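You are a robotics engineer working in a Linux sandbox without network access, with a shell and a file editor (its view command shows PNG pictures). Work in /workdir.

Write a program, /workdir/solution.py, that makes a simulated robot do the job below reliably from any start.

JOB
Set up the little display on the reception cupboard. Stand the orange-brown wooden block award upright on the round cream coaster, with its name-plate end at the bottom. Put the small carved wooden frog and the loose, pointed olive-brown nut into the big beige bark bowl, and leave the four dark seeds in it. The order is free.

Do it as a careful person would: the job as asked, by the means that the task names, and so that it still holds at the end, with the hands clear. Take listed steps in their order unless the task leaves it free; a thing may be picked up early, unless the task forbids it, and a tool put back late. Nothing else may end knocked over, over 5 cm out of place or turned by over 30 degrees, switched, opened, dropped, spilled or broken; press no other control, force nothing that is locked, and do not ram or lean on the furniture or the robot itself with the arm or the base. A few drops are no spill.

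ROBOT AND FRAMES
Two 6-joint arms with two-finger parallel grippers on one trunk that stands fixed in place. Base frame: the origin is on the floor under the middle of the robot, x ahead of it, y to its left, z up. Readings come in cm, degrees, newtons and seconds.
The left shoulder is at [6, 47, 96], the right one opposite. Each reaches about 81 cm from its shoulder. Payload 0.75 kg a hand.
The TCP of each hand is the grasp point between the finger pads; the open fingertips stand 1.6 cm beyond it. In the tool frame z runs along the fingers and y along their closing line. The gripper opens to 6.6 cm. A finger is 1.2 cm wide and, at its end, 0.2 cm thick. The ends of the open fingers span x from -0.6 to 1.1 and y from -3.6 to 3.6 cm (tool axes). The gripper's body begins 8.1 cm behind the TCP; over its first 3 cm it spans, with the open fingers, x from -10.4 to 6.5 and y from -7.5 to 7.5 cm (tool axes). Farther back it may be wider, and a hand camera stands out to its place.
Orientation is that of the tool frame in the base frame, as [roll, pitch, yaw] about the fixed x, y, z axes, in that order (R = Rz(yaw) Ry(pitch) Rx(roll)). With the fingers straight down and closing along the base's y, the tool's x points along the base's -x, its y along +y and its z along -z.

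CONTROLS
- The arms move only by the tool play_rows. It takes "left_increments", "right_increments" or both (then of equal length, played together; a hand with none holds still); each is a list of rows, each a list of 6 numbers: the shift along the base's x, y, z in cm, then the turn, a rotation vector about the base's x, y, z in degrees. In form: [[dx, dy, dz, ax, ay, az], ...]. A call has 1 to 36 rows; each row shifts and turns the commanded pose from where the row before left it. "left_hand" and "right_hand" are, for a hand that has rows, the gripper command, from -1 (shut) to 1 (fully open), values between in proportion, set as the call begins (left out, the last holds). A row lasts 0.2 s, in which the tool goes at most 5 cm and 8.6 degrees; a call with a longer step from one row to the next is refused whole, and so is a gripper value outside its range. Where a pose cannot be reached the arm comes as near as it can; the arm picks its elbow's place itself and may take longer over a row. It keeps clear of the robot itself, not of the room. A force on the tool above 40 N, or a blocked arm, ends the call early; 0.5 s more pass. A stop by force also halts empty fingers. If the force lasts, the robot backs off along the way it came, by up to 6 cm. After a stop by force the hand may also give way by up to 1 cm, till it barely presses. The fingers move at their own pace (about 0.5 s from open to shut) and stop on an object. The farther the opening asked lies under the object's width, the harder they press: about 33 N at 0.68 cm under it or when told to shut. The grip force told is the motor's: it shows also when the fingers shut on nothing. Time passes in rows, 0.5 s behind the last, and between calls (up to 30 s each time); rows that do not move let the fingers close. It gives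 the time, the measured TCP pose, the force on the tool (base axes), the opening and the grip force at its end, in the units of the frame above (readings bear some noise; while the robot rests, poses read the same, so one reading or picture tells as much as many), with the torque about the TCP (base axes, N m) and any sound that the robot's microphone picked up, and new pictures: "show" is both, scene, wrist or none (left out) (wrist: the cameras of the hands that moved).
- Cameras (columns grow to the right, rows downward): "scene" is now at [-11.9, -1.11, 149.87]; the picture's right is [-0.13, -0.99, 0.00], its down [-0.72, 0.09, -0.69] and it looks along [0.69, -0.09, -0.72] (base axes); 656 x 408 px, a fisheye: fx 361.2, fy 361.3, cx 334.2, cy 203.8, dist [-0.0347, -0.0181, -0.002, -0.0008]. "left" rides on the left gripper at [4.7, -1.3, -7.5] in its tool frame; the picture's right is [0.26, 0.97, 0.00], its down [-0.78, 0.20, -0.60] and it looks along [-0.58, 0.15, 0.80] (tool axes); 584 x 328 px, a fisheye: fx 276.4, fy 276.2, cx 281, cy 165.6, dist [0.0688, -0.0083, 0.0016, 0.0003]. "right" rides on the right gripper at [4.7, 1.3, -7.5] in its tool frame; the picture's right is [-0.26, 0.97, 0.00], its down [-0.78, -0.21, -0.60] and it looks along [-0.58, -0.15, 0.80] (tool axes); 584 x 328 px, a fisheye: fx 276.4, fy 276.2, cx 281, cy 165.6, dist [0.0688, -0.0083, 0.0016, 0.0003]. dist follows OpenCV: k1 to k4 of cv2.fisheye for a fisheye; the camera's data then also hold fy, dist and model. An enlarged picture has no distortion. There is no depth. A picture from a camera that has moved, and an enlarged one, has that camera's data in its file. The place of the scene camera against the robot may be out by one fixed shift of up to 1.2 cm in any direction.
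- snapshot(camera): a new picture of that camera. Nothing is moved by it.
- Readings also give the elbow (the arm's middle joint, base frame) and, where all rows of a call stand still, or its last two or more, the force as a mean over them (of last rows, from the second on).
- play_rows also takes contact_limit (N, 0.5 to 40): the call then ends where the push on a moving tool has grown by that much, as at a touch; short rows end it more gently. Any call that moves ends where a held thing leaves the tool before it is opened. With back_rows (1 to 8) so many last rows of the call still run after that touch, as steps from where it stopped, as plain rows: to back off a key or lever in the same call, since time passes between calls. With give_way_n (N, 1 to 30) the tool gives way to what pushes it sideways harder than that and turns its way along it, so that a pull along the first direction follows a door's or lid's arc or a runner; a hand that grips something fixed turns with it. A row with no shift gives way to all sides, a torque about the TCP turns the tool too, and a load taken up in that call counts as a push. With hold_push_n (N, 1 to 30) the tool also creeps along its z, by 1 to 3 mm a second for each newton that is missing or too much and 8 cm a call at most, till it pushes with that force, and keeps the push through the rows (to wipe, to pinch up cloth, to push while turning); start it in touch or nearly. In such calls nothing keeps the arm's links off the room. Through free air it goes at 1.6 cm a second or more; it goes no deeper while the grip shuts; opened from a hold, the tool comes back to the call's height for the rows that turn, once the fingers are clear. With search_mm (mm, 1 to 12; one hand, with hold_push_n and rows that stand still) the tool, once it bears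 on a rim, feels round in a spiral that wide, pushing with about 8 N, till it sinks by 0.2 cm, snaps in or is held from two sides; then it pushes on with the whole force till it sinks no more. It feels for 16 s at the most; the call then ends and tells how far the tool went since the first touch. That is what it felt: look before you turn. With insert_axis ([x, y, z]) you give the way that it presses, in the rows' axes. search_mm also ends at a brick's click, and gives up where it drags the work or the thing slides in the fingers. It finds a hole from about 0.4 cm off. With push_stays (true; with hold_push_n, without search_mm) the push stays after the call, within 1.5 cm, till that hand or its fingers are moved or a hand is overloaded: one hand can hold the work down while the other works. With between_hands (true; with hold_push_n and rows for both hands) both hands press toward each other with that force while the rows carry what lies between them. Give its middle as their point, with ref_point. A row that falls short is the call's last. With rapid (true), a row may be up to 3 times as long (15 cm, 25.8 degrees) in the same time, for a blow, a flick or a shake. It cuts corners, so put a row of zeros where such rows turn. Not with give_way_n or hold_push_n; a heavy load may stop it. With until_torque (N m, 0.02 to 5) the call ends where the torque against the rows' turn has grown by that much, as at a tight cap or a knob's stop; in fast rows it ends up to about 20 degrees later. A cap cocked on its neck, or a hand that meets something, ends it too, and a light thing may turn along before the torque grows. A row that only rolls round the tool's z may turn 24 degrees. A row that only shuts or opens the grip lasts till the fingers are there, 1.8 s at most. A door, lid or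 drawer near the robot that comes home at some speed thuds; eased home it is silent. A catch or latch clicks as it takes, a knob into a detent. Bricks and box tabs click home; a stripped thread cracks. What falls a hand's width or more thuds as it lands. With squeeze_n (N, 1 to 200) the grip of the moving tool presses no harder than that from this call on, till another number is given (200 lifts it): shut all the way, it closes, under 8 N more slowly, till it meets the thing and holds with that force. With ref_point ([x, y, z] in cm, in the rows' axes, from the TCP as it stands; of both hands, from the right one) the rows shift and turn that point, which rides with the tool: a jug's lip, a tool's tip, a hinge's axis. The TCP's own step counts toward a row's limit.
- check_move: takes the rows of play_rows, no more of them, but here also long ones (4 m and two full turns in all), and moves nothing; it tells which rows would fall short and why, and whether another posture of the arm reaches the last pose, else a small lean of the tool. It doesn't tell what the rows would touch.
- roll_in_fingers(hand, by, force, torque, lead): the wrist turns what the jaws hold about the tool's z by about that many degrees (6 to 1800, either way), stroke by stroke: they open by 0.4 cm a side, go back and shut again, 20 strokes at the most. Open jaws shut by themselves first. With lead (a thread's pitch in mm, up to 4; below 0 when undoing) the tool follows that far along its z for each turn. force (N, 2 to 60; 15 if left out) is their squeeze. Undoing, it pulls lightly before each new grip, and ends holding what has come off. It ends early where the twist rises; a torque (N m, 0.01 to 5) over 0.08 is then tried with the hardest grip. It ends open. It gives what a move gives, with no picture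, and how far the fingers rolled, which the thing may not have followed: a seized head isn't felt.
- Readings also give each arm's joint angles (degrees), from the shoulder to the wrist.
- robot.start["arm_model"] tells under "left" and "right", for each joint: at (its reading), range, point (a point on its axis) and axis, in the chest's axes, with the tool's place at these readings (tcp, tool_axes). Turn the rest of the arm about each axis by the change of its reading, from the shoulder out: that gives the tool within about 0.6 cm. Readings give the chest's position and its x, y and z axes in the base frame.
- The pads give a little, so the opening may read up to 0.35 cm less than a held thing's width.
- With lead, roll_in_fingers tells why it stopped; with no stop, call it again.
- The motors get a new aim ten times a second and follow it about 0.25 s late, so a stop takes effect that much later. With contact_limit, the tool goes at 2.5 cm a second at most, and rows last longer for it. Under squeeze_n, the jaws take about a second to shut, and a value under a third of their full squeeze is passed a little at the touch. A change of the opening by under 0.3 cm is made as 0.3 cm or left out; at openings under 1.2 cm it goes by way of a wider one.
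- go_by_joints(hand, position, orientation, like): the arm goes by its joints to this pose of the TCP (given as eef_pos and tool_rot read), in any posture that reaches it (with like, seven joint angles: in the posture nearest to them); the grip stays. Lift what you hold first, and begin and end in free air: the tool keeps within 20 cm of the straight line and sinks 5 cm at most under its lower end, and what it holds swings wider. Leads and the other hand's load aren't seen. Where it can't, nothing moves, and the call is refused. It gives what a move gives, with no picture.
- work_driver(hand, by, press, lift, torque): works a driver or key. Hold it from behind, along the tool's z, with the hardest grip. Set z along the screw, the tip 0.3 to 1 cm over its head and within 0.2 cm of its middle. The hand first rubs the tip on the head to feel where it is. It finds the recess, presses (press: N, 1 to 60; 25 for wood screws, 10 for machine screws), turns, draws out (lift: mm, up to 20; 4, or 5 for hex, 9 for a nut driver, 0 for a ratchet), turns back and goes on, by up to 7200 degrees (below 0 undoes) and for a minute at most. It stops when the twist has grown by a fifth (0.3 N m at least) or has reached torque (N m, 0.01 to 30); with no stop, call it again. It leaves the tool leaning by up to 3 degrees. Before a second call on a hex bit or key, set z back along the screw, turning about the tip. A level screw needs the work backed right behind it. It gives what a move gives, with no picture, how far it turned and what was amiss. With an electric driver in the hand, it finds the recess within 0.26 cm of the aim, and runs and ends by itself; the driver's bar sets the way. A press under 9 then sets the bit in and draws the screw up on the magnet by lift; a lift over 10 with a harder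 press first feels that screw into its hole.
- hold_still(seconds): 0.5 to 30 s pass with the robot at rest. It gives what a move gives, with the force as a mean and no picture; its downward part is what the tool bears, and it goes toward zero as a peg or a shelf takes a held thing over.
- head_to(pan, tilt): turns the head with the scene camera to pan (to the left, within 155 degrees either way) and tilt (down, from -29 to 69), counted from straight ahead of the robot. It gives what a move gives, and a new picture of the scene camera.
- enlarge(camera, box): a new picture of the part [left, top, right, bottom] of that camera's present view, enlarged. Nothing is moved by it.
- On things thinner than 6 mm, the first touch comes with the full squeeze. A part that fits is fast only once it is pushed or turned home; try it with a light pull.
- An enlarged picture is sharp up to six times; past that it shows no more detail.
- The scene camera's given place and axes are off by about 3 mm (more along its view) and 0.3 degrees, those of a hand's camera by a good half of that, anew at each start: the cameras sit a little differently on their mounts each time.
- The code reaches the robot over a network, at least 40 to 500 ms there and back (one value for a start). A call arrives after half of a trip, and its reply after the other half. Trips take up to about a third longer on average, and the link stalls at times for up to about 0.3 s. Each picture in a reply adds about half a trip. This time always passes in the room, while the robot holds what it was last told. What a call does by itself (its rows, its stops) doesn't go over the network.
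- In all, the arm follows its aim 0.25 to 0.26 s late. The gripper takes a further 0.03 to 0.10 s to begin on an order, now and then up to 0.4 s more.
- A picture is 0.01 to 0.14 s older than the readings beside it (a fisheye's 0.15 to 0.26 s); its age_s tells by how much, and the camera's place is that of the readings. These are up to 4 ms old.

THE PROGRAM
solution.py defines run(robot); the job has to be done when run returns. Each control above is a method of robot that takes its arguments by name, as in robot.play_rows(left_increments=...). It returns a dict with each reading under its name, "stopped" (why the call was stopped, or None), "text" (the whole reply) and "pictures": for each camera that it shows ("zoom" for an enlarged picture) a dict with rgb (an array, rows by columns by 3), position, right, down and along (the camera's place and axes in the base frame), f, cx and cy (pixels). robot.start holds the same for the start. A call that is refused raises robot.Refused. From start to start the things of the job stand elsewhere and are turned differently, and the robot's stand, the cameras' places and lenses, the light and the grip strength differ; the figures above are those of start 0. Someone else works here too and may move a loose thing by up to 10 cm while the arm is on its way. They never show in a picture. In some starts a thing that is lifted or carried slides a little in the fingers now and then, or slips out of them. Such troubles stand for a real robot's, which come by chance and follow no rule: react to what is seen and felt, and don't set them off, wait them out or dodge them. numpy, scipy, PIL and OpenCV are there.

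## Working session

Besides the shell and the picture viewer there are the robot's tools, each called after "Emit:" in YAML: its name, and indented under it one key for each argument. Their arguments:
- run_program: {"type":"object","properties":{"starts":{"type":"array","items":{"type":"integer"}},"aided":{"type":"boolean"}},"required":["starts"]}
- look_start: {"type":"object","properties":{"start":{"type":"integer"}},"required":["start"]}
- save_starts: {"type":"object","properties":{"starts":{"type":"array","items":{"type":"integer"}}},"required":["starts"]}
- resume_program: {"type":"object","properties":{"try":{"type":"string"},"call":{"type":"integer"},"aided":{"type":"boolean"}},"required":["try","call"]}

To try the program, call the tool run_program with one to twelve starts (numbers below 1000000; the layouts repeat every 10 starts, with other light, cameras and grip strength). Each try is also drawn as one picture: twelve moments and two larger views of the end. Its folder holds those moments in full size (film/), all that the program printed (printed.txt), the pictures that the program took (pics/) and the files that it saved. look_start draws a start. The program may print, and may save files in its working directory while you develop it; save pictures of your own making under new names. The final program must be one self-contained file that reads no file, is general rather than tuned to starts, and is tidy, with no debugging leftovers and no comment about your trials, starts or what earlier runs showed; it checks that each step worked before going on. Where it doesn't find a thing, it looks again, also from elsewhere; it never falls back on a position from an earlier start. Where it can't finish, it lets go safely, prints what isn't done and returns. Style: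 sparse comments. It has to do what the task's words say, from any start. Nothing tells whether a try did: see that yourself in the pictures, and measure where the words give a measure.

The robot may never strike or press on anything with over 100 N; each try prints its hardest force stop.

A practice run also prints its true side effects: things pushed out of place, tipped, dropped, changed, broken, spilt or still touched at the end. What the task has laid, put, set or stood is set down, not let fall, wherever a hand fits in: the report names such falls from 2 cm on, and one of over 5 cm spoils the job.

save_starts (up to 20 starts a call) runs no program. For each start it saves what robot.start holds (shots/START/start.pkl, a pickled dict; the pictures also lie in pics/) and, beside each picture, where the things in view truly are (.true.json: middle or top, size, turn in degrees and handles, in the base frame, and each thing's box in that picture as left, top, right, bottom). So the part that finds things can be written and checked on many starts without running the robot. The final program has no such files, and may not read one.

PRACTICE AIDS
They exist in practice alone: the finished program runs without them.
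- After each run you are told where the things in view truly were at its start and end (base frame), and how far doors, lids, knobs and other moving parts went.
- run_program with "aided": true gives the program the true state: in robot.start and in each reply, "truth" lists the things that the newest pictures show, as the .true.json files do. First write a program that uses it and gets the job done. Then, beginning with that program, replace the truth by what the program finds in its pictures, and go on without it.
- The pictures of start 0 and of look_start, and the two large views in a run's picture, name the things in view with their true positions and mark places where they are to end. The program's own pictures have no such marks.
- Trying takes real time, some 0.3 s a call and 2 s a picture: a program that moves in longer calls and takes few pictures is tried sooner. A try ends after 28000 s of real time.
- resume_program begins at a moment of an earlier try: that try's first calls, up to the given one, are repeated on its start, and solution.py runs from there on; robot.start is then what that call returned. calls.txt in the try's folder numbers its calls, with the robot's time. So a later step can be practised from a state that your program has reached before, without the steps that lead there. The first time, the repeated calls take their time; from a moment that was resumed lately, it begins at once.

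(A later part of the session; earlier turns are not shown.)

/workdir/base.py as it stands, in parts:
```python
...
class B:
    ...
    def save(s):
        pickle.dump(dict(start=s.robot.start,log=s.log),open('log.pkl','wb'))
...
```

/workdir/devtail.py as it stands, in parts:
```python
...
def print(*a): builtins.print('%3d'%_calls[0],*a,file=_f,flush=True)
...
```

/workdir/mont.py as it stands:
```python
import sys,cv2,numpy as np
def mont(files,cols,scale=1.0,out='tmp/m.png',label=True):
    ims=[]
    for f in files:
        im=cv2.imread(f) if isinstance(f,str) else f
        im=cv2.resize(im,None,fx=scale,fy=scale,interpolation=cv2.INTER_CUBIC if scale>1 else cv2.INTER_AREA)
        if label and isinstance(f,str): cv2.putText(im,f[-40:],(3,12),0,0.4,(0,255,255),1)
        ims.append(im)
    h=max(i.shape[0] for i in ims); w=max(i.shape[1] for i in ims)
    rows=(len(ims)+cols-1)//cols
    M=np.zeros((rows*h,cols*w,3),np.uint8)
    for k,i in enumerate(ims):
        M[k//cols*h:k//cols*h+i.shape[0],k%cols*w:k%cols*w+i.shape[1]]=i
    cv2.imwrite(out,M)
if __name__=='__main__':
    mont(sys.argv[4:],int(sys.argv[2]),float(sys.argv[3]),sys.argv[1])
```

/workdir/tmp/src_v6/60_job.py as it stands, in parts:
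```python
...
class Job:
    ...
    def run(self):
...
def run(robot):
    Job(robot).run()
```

View /workdir/tmp/m123.png

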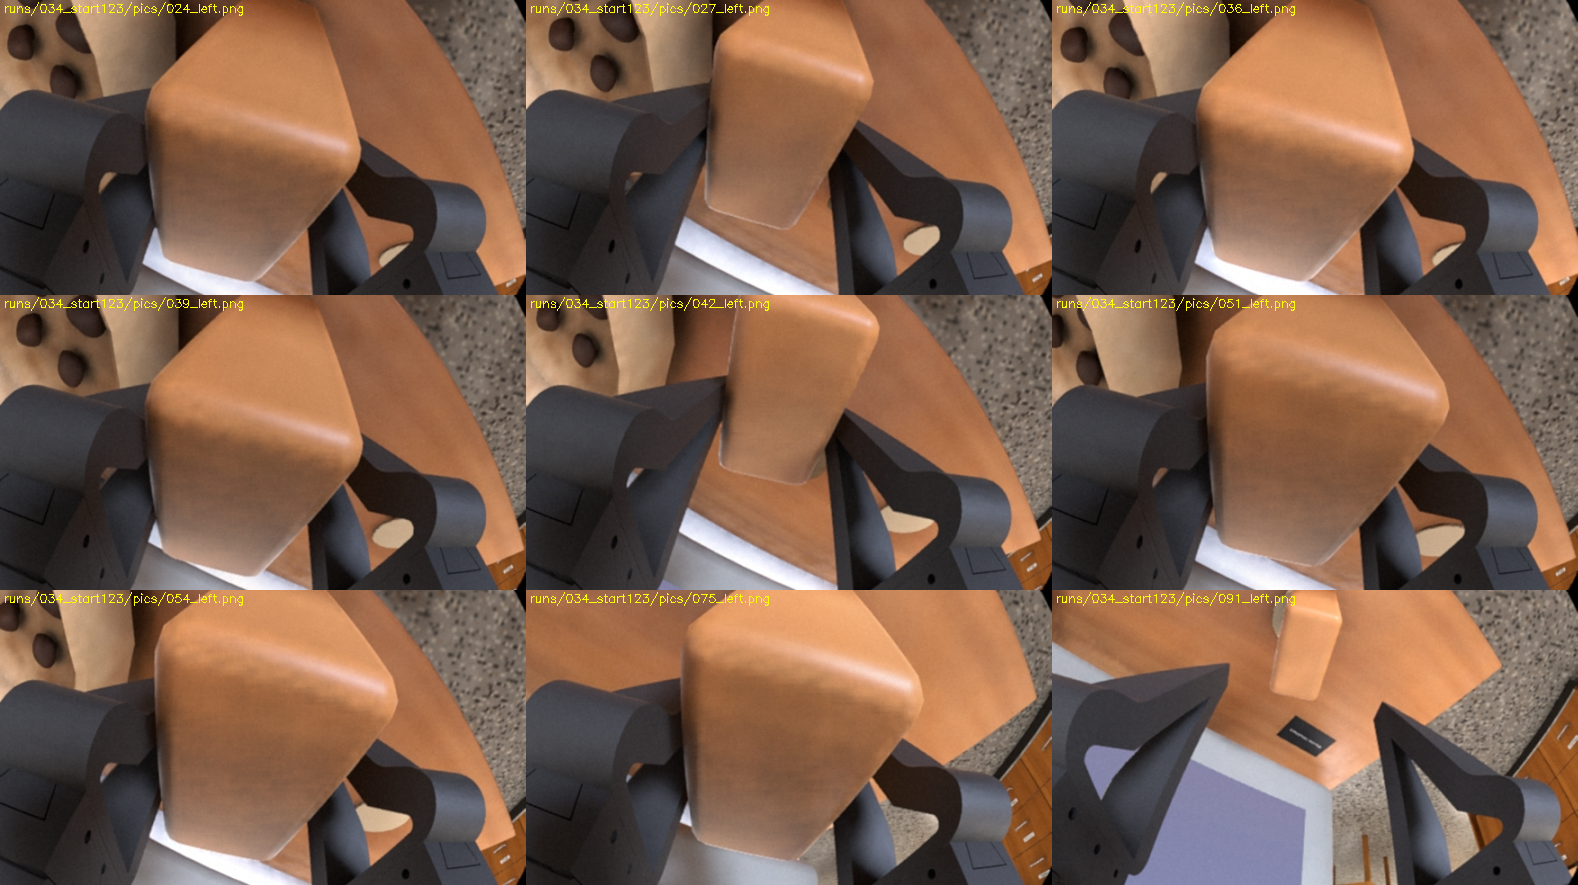

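View /workdir/tmp/z123.png

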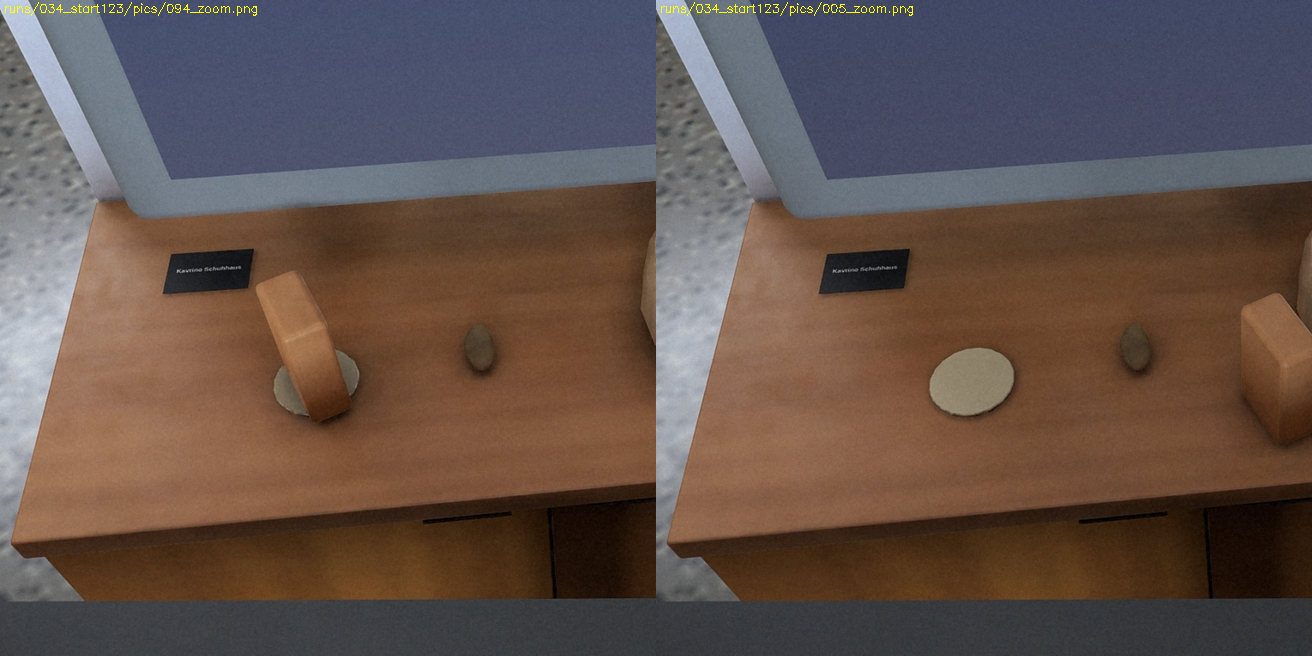

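Emit:
run_program:
  starts: [126,127,128,129,131,132,137]

```text
start 126: the program ran to its end; ended at 312 s after 164 calls; force stops 0; side effects: none; picture: runs/035_start126/film.png
truly, at the start (base frame, cm): gum block award middle [37.8, 2.3, 76.2], turned 52.0 degrees; coaster middle [40.0, 21.2, 70.2], turned -132.0 degrees; wooden frog middle [44.4, -34.9, 72.5], turned -135.0 degrees; paperbark bowl middle [53.6, -17.3, 73.9], turned -135.0 degrees; bunya nut middle [51.5, 9.2, 71.2], turned 21.0 degrees; black bean seed middle [50.5, -20.5, 72.5], turned -135.0 degrees; black bean seed middle [50.5, -14.1, 72.5], turned 75.0 degrees; black bean seed middle [56.8, -20.5, 72.5], turned -65.0 degrees; black bean seed middle [56.8, -14.2, 72.5], turned 5.0 degrees; screen standby key middle [66.6, -44.4, 81.8], slid to -0.0 (shut 0.0, open 0.3)
truly, at the end (base frame, cm): gum block award middle [40.0, 21.0, 76.7], turned 51.0 degrees; coaster middle [40.0, 21.2, 70.2], turned -132.0 degrees; wooden frog middle [53.2, -24.0, 73.7], turned -111.0 degrees; paperbark bowl middle [53.9, -17.4, 73.9], turned -135.0 degrees; bunya nut middle [46.4, -18.9, 72.4], turned 41.0 degrees
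truly, parts that move: screen standby key slides from 0 (shut) to 3 (open) mm: -0 at the start, -0 to -0 on the way, -0 at the end; map cupboard door turns from 0 (shut) to 100 (open) degrees: 0 at the start, 0 to 0 on the way, 0 at the end; leaflet cupboard door turns from 0 (shut) to 100 (open) degrees: 0 at the start, 0 to 0 on the way, 0 at the end; screen next key slides from 0 (shut) to 3 (open) mm: -0 at the start, -0 to -0 on the way, -0 at the end

start 127: the program ran to its end; ended at 334 s after 170 calls; force stops 0; side effects: none; picture: runs/035_start127/film.png
truly, at the start (base frame, cm): gum block award middle [44.2, 6.2, 76.2], turned 65.0 degrees; coaster middle [39.5, 13.9, 70.2], turned -52.0 degrees; wooden frog middle [41.6, -33.3, 72.5], turned 36.0 degrees; paperbark bowl middle [53.6, -17.3, 73.9], turned -135.0 degrees; bunya nut middle [55.6, 6.9, 71.2], turned 11.0 degrees; black bean seed middle [50.4, -20.5, 72.5], turned -135.0 degrees; black bean seed middle [56.8, -20.5, 72.5], turned -65.0 degrees; black bean seed middle [50.5, -14.1, 72.5], turned 75.0 degrees; screen standby key middle [66.6, -44.4, 81.8], slid to -0.0 (shut 0.0, open 0.3); black bean seed middle [56.8, -14.2, 72.5], turned 5.0 degrees; document folder middle [56.4, -50.6, 70.6], turned -87.0 degrees
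truly, at the end (base frame, cm): gum block award middle [39.5, 13.9, 76.7], turned 63.0 degrees; coaster middle [39.5, 13.9, 70.2], turned -52.0 degrees; wooden frog middle [47.3, -17.5, 73.7], turned 84.0 degrees; paperbark bowl middle [53.6, -17.3, 73.9], turned -135.0 degrees; bunya nut middle [53.1, -24.2, 72.4], turned -4.0 degrees
truly, parts that move: screen standby key slides from 0 (shut) to 3 (open) mm: -0 at the start, -0 to -0 on the way, -0 at the end; leaflet cupboard door turns from 0 (shut) to 100 (open) degrees: 0 at the start, 0 to 0 on the way, 0 at the end; screen next key slides from 0 (shut) to 3 (open) mm: -0 at the start, -0 to -0 on the way, -0 at the end

start 128: the program ran to its end; ended at 293 s after 181 calls; force stops 0; side effects: none; picture: runs/035_start128/film.png
truly, at the start (base frame, cm): gum block award middle [47.9, 5.1, 76.2], turned 55.0 degrees; coaster middle [45.5, 19.9, 70.2], turned -93.0 degrees; wooden frog middle [47.9, -38.5, 72.5], turned -135.0 degrees; paperbark bowl middle [57.2, -20.9, 73.9], turned -135.0 degrees; bunya nut middle [58.0, 9.9, 71.2], turned -70.0 degrees; black bean seed middle [54.0, -24.1, 72.5], turned -135.0 degrees; black bean seed middle [54.0, -17.7, 72.5], turned 75.0 degrees; black bean seed middle [60.4, -24.1, 72.5], turned -65.0 degrees; black bean seed middle [60.4, -17.7, 72.5], turned 5.0 degrees
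truly, at the end (base frame, cm): gum block award middle [45.5, 19.7, 76.7], turned 56.0 degrees; coaster middle [45.6, 19.9, 70.2], turned -93.0 degrees; wooden frog middle [57.5, -27.3, 73.7], turned -87.0 degrees; paperbark bowl middle [57.2, -20.9, 73.9], turned -135.0 degrees; bunya nut middle [50.1, -20.7, 72.4], turned -92.0 degrees
truly, parts that move: map cupboard door turns from 0 (shut) to 100 (open) degrees: 0 at the start, 0 to 0 on the way, 0 at the end; leaflet cupboard door turns from 0 (shut) to 100 (open) degrees: 0 at the start, 0 to 0 on the way, 0 at the end; screen standby key slides from 0 (shut) to 3 (open) mm: -0 at the start, -0 to -0 on the way, -0 at the end; screen next key slides from 0 (shut) to 3 (open) mm: -0 at the start, -0 to -0 on the way, -0 at the end

start 129: the program ran to its end; ended at 312 s after 200 calls; force stops 0; side effects: none; picture: runs/035_start129/film.png
truly, at the start (base frame, cm): gum block award middle [48.7, 8.0, 76.2], turned -6.0 degrees; coaster middle [44.8, 28.9, 70.2], turned 13.0 degrees; wooden frog middle [51.5, -34.9, 72.5], turned -135.0 degrees; paperbark bowl middle [60.7, -17.3, 73.9], turned -135.0 degrees; bunya nut middle [60.8, 11.8, 71.2], turned 27.0 degrees; black bean seed middle [57.5, -14.1, 72.5], turned 75.0 degrees; black bean seed middle [57.5, -20.5, 72.5], turned -135.0 degrees
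truly, at the end (base frame, cm): gum block award middle [45.4, 28.6, 76.7], turned -7.0 degrees; coaster middle [44.8, 28.9, 70.2], turned 13.0 degrees; wooden frog middle [54.0, -17.3, 73.7], turned -86.0 degrees; paperbark bowl middle [60.6, -17.4, 73.9], turned -135.0 degrees; bunya nut middle [60.9, -10.1, 72.4], turned -62.0 degrees
truly, parts that move: map cupboard door turns from 0 (shut) to 100 (open) degrees: 0 at the start, 0 to 0 on the way, 0 at the end; leaflet cupboard door turns from 0 (shut) to 100 (open) degrees: 0 at the start, 0 to 0 on the way, 0 at the end; screen standby key slides from 0 (shut) to 3 (open) mm: -0 at the start, -0 to -0 on the way, -0 at the end; screen next key slides from 0 (shut) to 3 (open) mm: -0 at the start, -0 to -0 on the way, -0 at the end

start 131: the program ran to its end; ended at 274 s after 169 calls; force stops 0; side effects: none; picture: runs/035_start131/film.png
truly, at the start (base frame, cm): gum block award middle [42.1, -0.8, 76.2], turned -147.0 degrees; coaster middle [38.5, 20.4, 70.2], turned -169.0 degrees; wooden frog middle [44.4, -34.9, 72.5], turned -135.0 degrees; paperbark bowl middle [53.6, -17.3, 73.9], turned -135.0 degrees; bunya nut middle [44.0, 29.5, 71.2], turned 107.0 degrees; black bean seed middle [50.5, -14.1, 72.5], turned 75.0 degrees; black bean seed middle [50.4, -20.5, 72.5], turned -135.0 degrees; black bean seed middle [56.8, -14.2, 72.5], turned 5.0 degrees; black bean seed middle [56.8, -20.5, 72.5], turned -65.0 degrees
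truly, at the end (base frame, cm): gum block award middle [38.5, 20.5, 76.7], turned -146.0 degrees; coaster middle [38.6, 20.4, 70.2], turned -169.0 degrees; wooden frog middle [53.7, -23.8, 73.7], turned -87.0 degrees; paperbark bowl middle [53.6, -17.3, 73.9], turned -135.0 degrees; bunya nut middle [52.8, -10.4, 72.4], turned 175.0 degrees
truly, parts that move: map cupboard door turns from 0 (shut) to 100 (open) degrees: 0 at the start, 0 to 0 on the way, 0 at the end; leaflet cupboard door turns from 0 (shut) to 100 (open) degrees: 0 at the start, 0 to 0 on the way, 0 at the end; screen standby key slides from 0 (shut) to 3 (open) mm: -0 at the start, -0 to -0 on the way, -0 at the end; screen next key slides from 0 (shut) to 3 (open) mm: -0 at the start, -0 to -0 on the way, -0 at the end

start 132: the program ran to its end; ended at 391 s after 202 calls; force stops 0; side effects: none; picture: runs/035_start132/film.png
truly, at the start (base frame, cm): gum block award middle [42.9, 4.0, 76.2], turned 2.0 degrees; coaster middle [44.1, 26.7, 70.2], turned -21.0 degrees; wooden frog middle [44.4, -34.9, 72.5], turned -135.0 degrees; paperbark bowl middle [53.6, -17.3, 73.9], turned -135.0 degrees; bunya nut middle [55.7, 22.4, 71.2], turned 50.0 degrees; black bean seed middle [50.5, -14.1, 72.5], turned 75.0 degrees; black bean seed middle [50.4, -20.5, 72.5], turned -135.0 degrees
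truly, at the end (base frame, cm): gum block award middle [44.6, 26.7, 76.7], turned 2.0 degrees; coaster middle [44.2, 26.7, 70.2], turned -21.0 degrees; wooden frog middle [53.6, -23.8, 73.7], turned -87.0 degrees; paperbark bowl middle [53.6, -17.3, 73.9], turned -135.0 degrees; bunya nut middle [47.0, -17.4, 72.4], turned 96.0 degrees
truly, parts that move: map cupboard door turns from 0 (shut) to 100 (open) degrees: 0 at the start, 0 to 0 on the way, 0 at the end; leaflet cupboard door turns from 0 (shut) to 100 (open) degrees: 0 at the start, 0 to 0 on the way, 0 at the end; screen standby key slides from 0 (shut) to 3 (open) mm: -0 at the start, -0 to -0 on the way, -0 at the end; screen next key slides from 0 (shut) to 3 (open) mm: -0 at the start, -0 to -0 on the way, -0 at the end

start 137: the program ran to its end; ended at 357 s after 170 calls; force stops 0; side effects: none; picture: runs/035_start137/film.png
truly, at the start (base frame, cm): gum block award middle [44.2, 6.2, 76.2], turned 65.0 degrees; coaster middle [39.5, 13.9, 70.2], turned -52.0 degrees; wooden frog middle [41.6, -33.3, 72.5], turned 36.0 degrees; paperbark bowl middle [53.6, -17.3, 73.9], turned -135.0 degrees; bunya nut middle [55.6, 7.0, 71.2], turned 11.0 degrees; black bean seed middle [50.5, -20.5, 72.5], turned -135.0 degrees; black bean seed middle [50.5, -14.1, 72.5], turned 75.0 degrees; black bean seed middle [56.8, -20.5, 72.5], turned -65.0 degrees; black bean seed middle [56.8, -14.2, 72.5], turned 5.0 degrees
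truly, at the end (base frame, cm): gum block award middle [40.0, 13.9, 76.7], turned 64.0 degrees; coaster middle [39.6, 13.9, 70.2], turned -52.0 degrees; wooden frog middle [47.5, -17.4, 73.7], turned 84.0 degrees; paperbark bowl middle [53.7, -17.3, 73.9], turned -135.0 degrees; bunya nut middle [54.9, -24.1, 72.4], turned 8.0 degrees
truly, parts that move: leaflet cupboard door turns from 0 (shut) to 100 (open) degrees: 0 at the start, 0 to 0 on the way, 0 at the end; screen standby key slides from 0 (shut) to 3 (open) mm: -0 at the start, -0 to -0 on the way, -0 at the end; screen next key slides from 0 (shut) to 3 (open) mm: -0 at the start, -0 to -0 on the way, -0 at the end
```

```bash
cd /workdir && cat src/*.py | cmp - solution.py && echo "solution = clean build"; ls -l solution.py
for d in runs/034_start* runs/035_start*; do echo "== $d printed: $(wc -c < $d/printed.txt) bytes"; cut -c1-200 $d/printed.txt | head; done
ls runs/035_start126
python3 - <<'E'
import glob
from PIL import Image, ImageDraw
ds=sorted(glob.glob('runs/034_start*')+glob.glob('runs/035_start*'))
W,H=420,230
out=Image.new('RGB',(4*W,4*H))
for k,d in enumerate(ds):
    z=sorted(glob.glob(d+'/pics/*_zoom.png'))[-2:]
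    a,b=[Image.open(f).convert('RGB') for f in z]
    a=a.crop((150,200,656,520)).resize((210,133)); b=b.crop((0,170,400,500)).resize((210,173))
    t=Image.new('RGB',(W,H)); t.paste(a,(0,20)); t.paste(b,(210,20))
    ImageDraw.Draw(t).text((4,4),d[-8:],fill='yellow')
    out.paste(t,((k%4)*W,(k//4)*H))
out.save('tmp/ends.png')
E
```

```text
solution = clean build
-rw-r--r-- 1 agent agent 73222 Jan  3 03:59 solution.py
== runs/034_start120 printed: 0 bytes
== runs/034_start121 printed: 0 bytes
== runs/034_start122 printed: 0 bytes
== runs/034_start123 printed: 0 bytes
== runs/034_start124 printed: 0 bytes
== runs/034_start125 printed: 0 bytes
== runs/035_start126 printed: 0 bytes
== runs/035_start127 printed: 0 bytes
== runs/035_start128 printed: 0 bytes
== runs/035_start129 printed: 0 bytes
== runs/035_start131 printed: 0 bytes
== runs/035_start132 printed: 0 bytes
== runs/035_start137 printed: 0 bytes
calls.txt
film
film.png
pics
printed.txt
solution.py
```

View /workdir/tmp/ends.png

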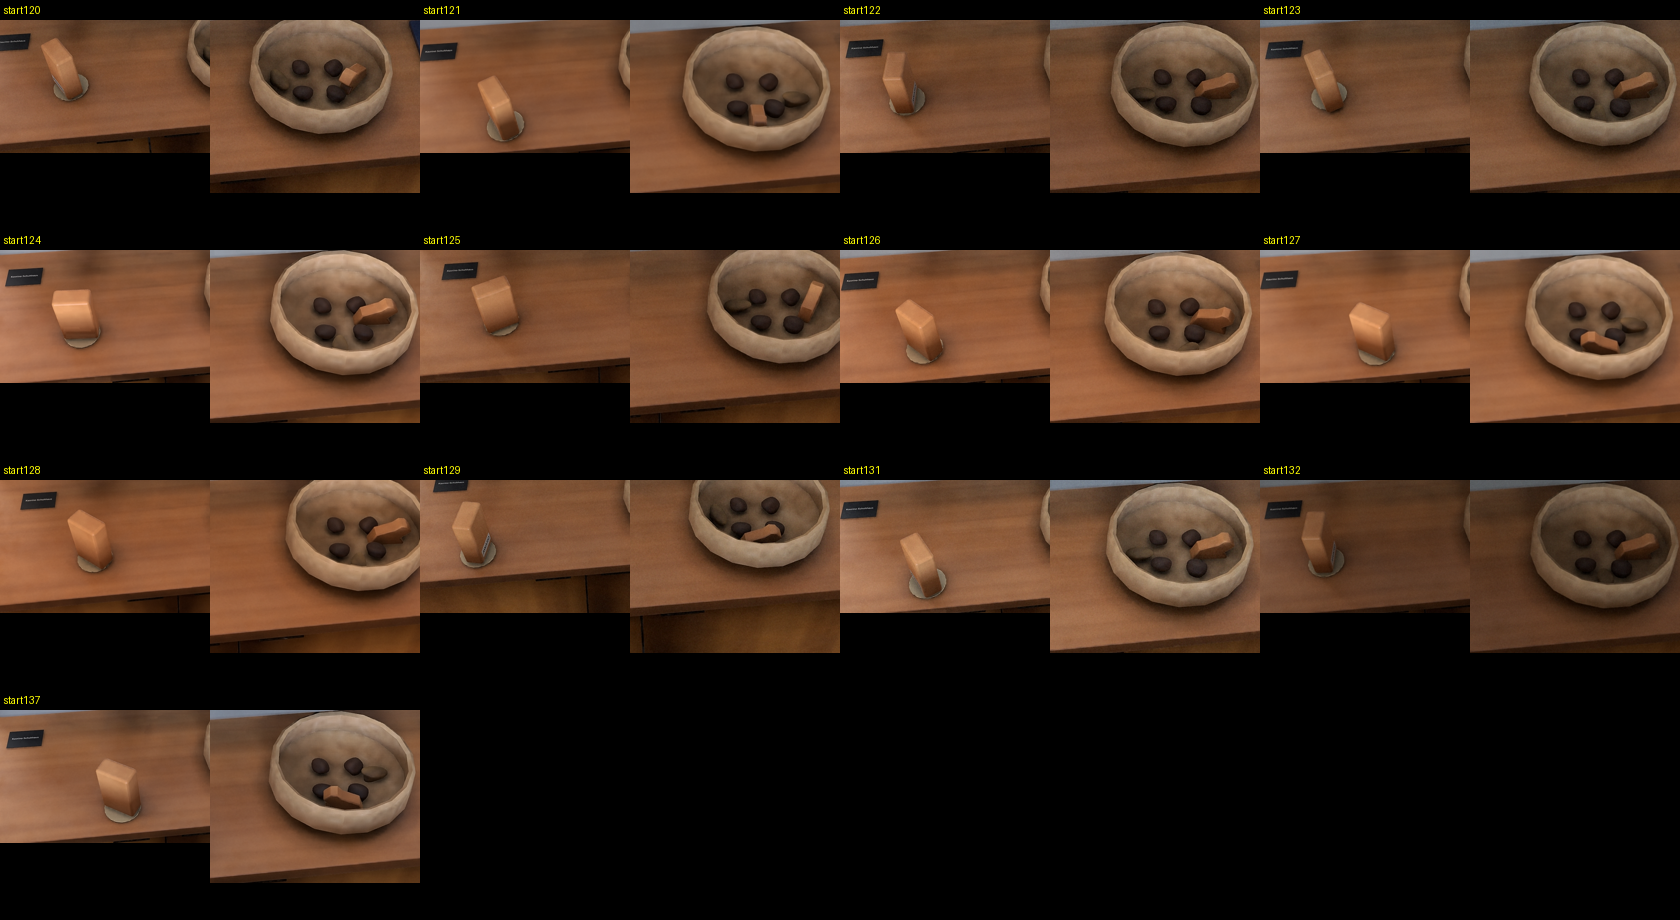

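```bash
cd /workdir && python3 - <<'E'
import glob,re,itertools
for d in sorted(glob.glob('runs/034_start*')+glob.glob('runs/035_start*')):
    seq=[l.split()[3] for l in open(d+'/calls.txt') if len(l.split())>3]
    s=''
    for k,g in itertools.groupby(seq):
        n=len(list(g))
        s+= str(n) if k=='play_rows' and n<10 else f'({n})' if k=='play_rows' else {'snapshot':'.'*n,'enlarge':' E ','head_to':'h'}[k]
    print(d[-3:],s)
E
```

```text
120 2h E 2.1.1.8.1..(12).1 E 2.1.6.1.6.2.1.1.1.1.1.1. E .(10).1 E 2.1.(11).1.1.1..(11).1 E 2.1.1.7.1.1.1.1. E .(10).1 E 2.1.7.1.1.1.1.1.1. E .(12).1 E 
121 2h E 2.1.1.5.2.1.1.1.1.1.1. E .9.1 E 2.1.9.1.1.1.1.1..(10).1 E 2.1.1.7.1.1.1.1.1. E .(10).1 E 2.1.7.1.1.1.1.1. E .(12).1 E 
122 2h E 2.1.1.7.1.1..(12).1 E 2.1.5.2.1.1.1.1.1.1. E .(10).1 E 2.1.(10).1.1.1..(10).1 E 2.1.1.7.1.1.1.1. E .(11).1 E 2.1.7.1.1.1.1.1. E .(10).1 E 
123 2h E 2.1.1.6.1.6.2.1.6.2.1.1.1.1.1.1.1. E .(12).1 E 2.1.8.1.1.1..3..(13).1 E 2.1.1.(13).1.1.1. E .(10).1 E 2.1.7.1.1.1.1. E .(10).1 E 
124 2h E 2.1.1.6.2.1.7.2.1.1.1.1.1. E .8.1 E 2.1.7.1.1.1..(11).1 E 2.1.1.(11).1.1.1. E .(10).1 E 2.1.7.1.1.1.1. E .9.1 E 
125 2h E 1.3.1.5.2.1.1.1.1.1. E .9.1 E 2.1.8.1.1..2..(10).1 E 2.1.1.9.1.1.1. E .(10).1 E 2.1.7.1.1.1.1.1.1. E .(11).1 E 
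126 2h E 2.1.1.5.2.1.1.1.1.1. E .(12).1 E 2.1.7.1.1.1..(10).1 E 2.1.1.7.1.1.1.1. E .(10).1 E 2.1.7.1.1.1.1. E .(12).1 E 
127 2h E 2.1.1.5.2.1.1.1. E .(11).1 E 2.1.9.1.1.1..(11).1 E 2.1.1.8.2.1.1.1.1. E .(11).1 E 2.1.7.1.1.1.1.1.1. E .(11).1 E 
128 2h E 2.1.1.5.2.1.1.1.1. E .9.1 E 2.1.8.1.1.1..2..2..2..3..(13).1 E 2.1.1.7.1.1.1.1. E .9.1 E 2.1.7.1.1.1.1.1. E .(12).1 E 
129 2h E 2.1.1.5.2.1.1.1.1.1.1. E .(10).1 E 2.1.9.1.1..(11).1 E 2.1.7.1.1..(11).1 E 2.1.1.9.1.1.1. E .(10).1 E 2.1.8.1.1.1.1.1. E .(11).1 E 
131 2h E 2.1.1.7.2.1.1.1.1.1.1. E .(10).1 E 2.1.8.1.1.1.1.1..(10).1 E 2.1.1.8.1.1.1. E .9.1 E 2.1.7.1.1.1.1.1. E .(10).1 E 
132 2h E 2.1.1.8.1.1..(10).1 E 2.1.5.2.1.1.1.1.1.1. E .(10).1 E 2.1.(10).1.1.1..(11).1 E 2.1.1.7.1.1.1. E .(11).1 E 2.1.9.1.1.1.1. E .(12).1 E 
137 2h E 2.1.1.7.2.1.1.1. E .(10).1 E 2.1.8.1.1.1..(11).1 E 2.1.1.8.2.1.1.1.1. E .(11).1 E 2.1.7.1.1.1.1.1.1. E .(11).1 E 
```

```bash
cd /workdir && python3 - <<'E'
import glob,subprocess
def hand(d): return [f for f in sorted(glob.glob(d+'/pics/*.png')) if ('left' in f or 'right' in f) and '/000_' not in f]
a=hand('runs/034_start120'); b=hand('runs/034_start124'); c=hand('runs/035_start129')
fs=a[10:14]+b[3:7]+c[13:25]
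subprocess.run(['python3','mont.py','tmp/slides.png','4','0.65',*fs])
E
```

```text
(no output)
```

View /workdir/tmp/slides.png

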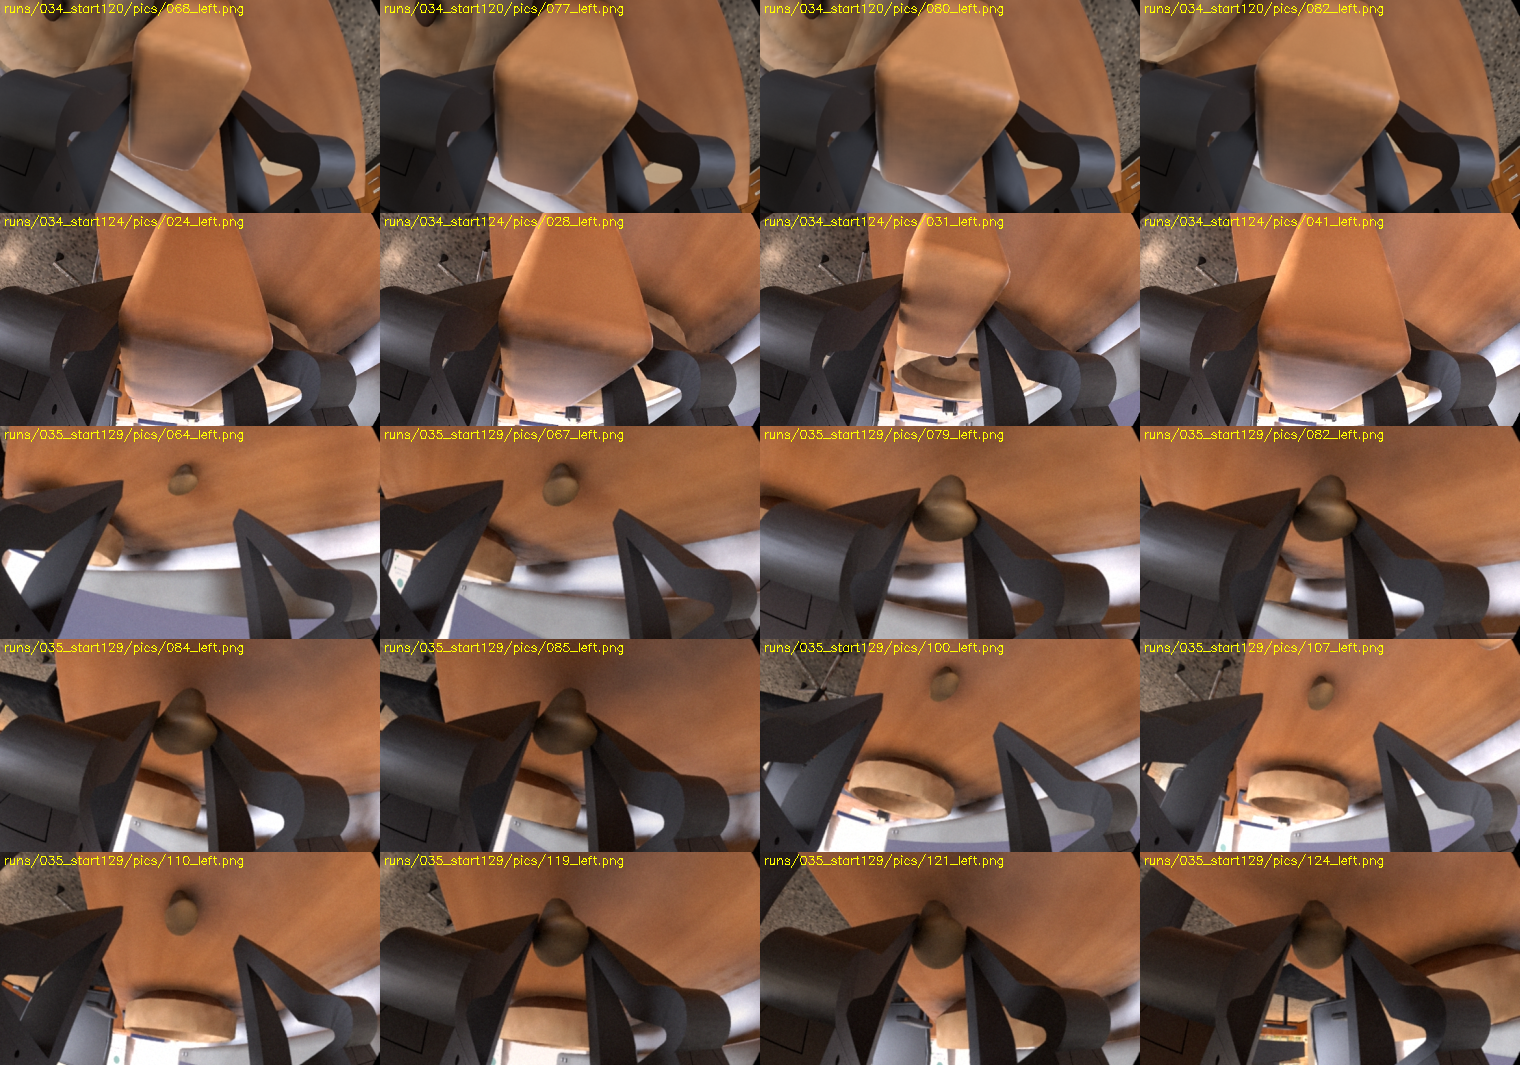

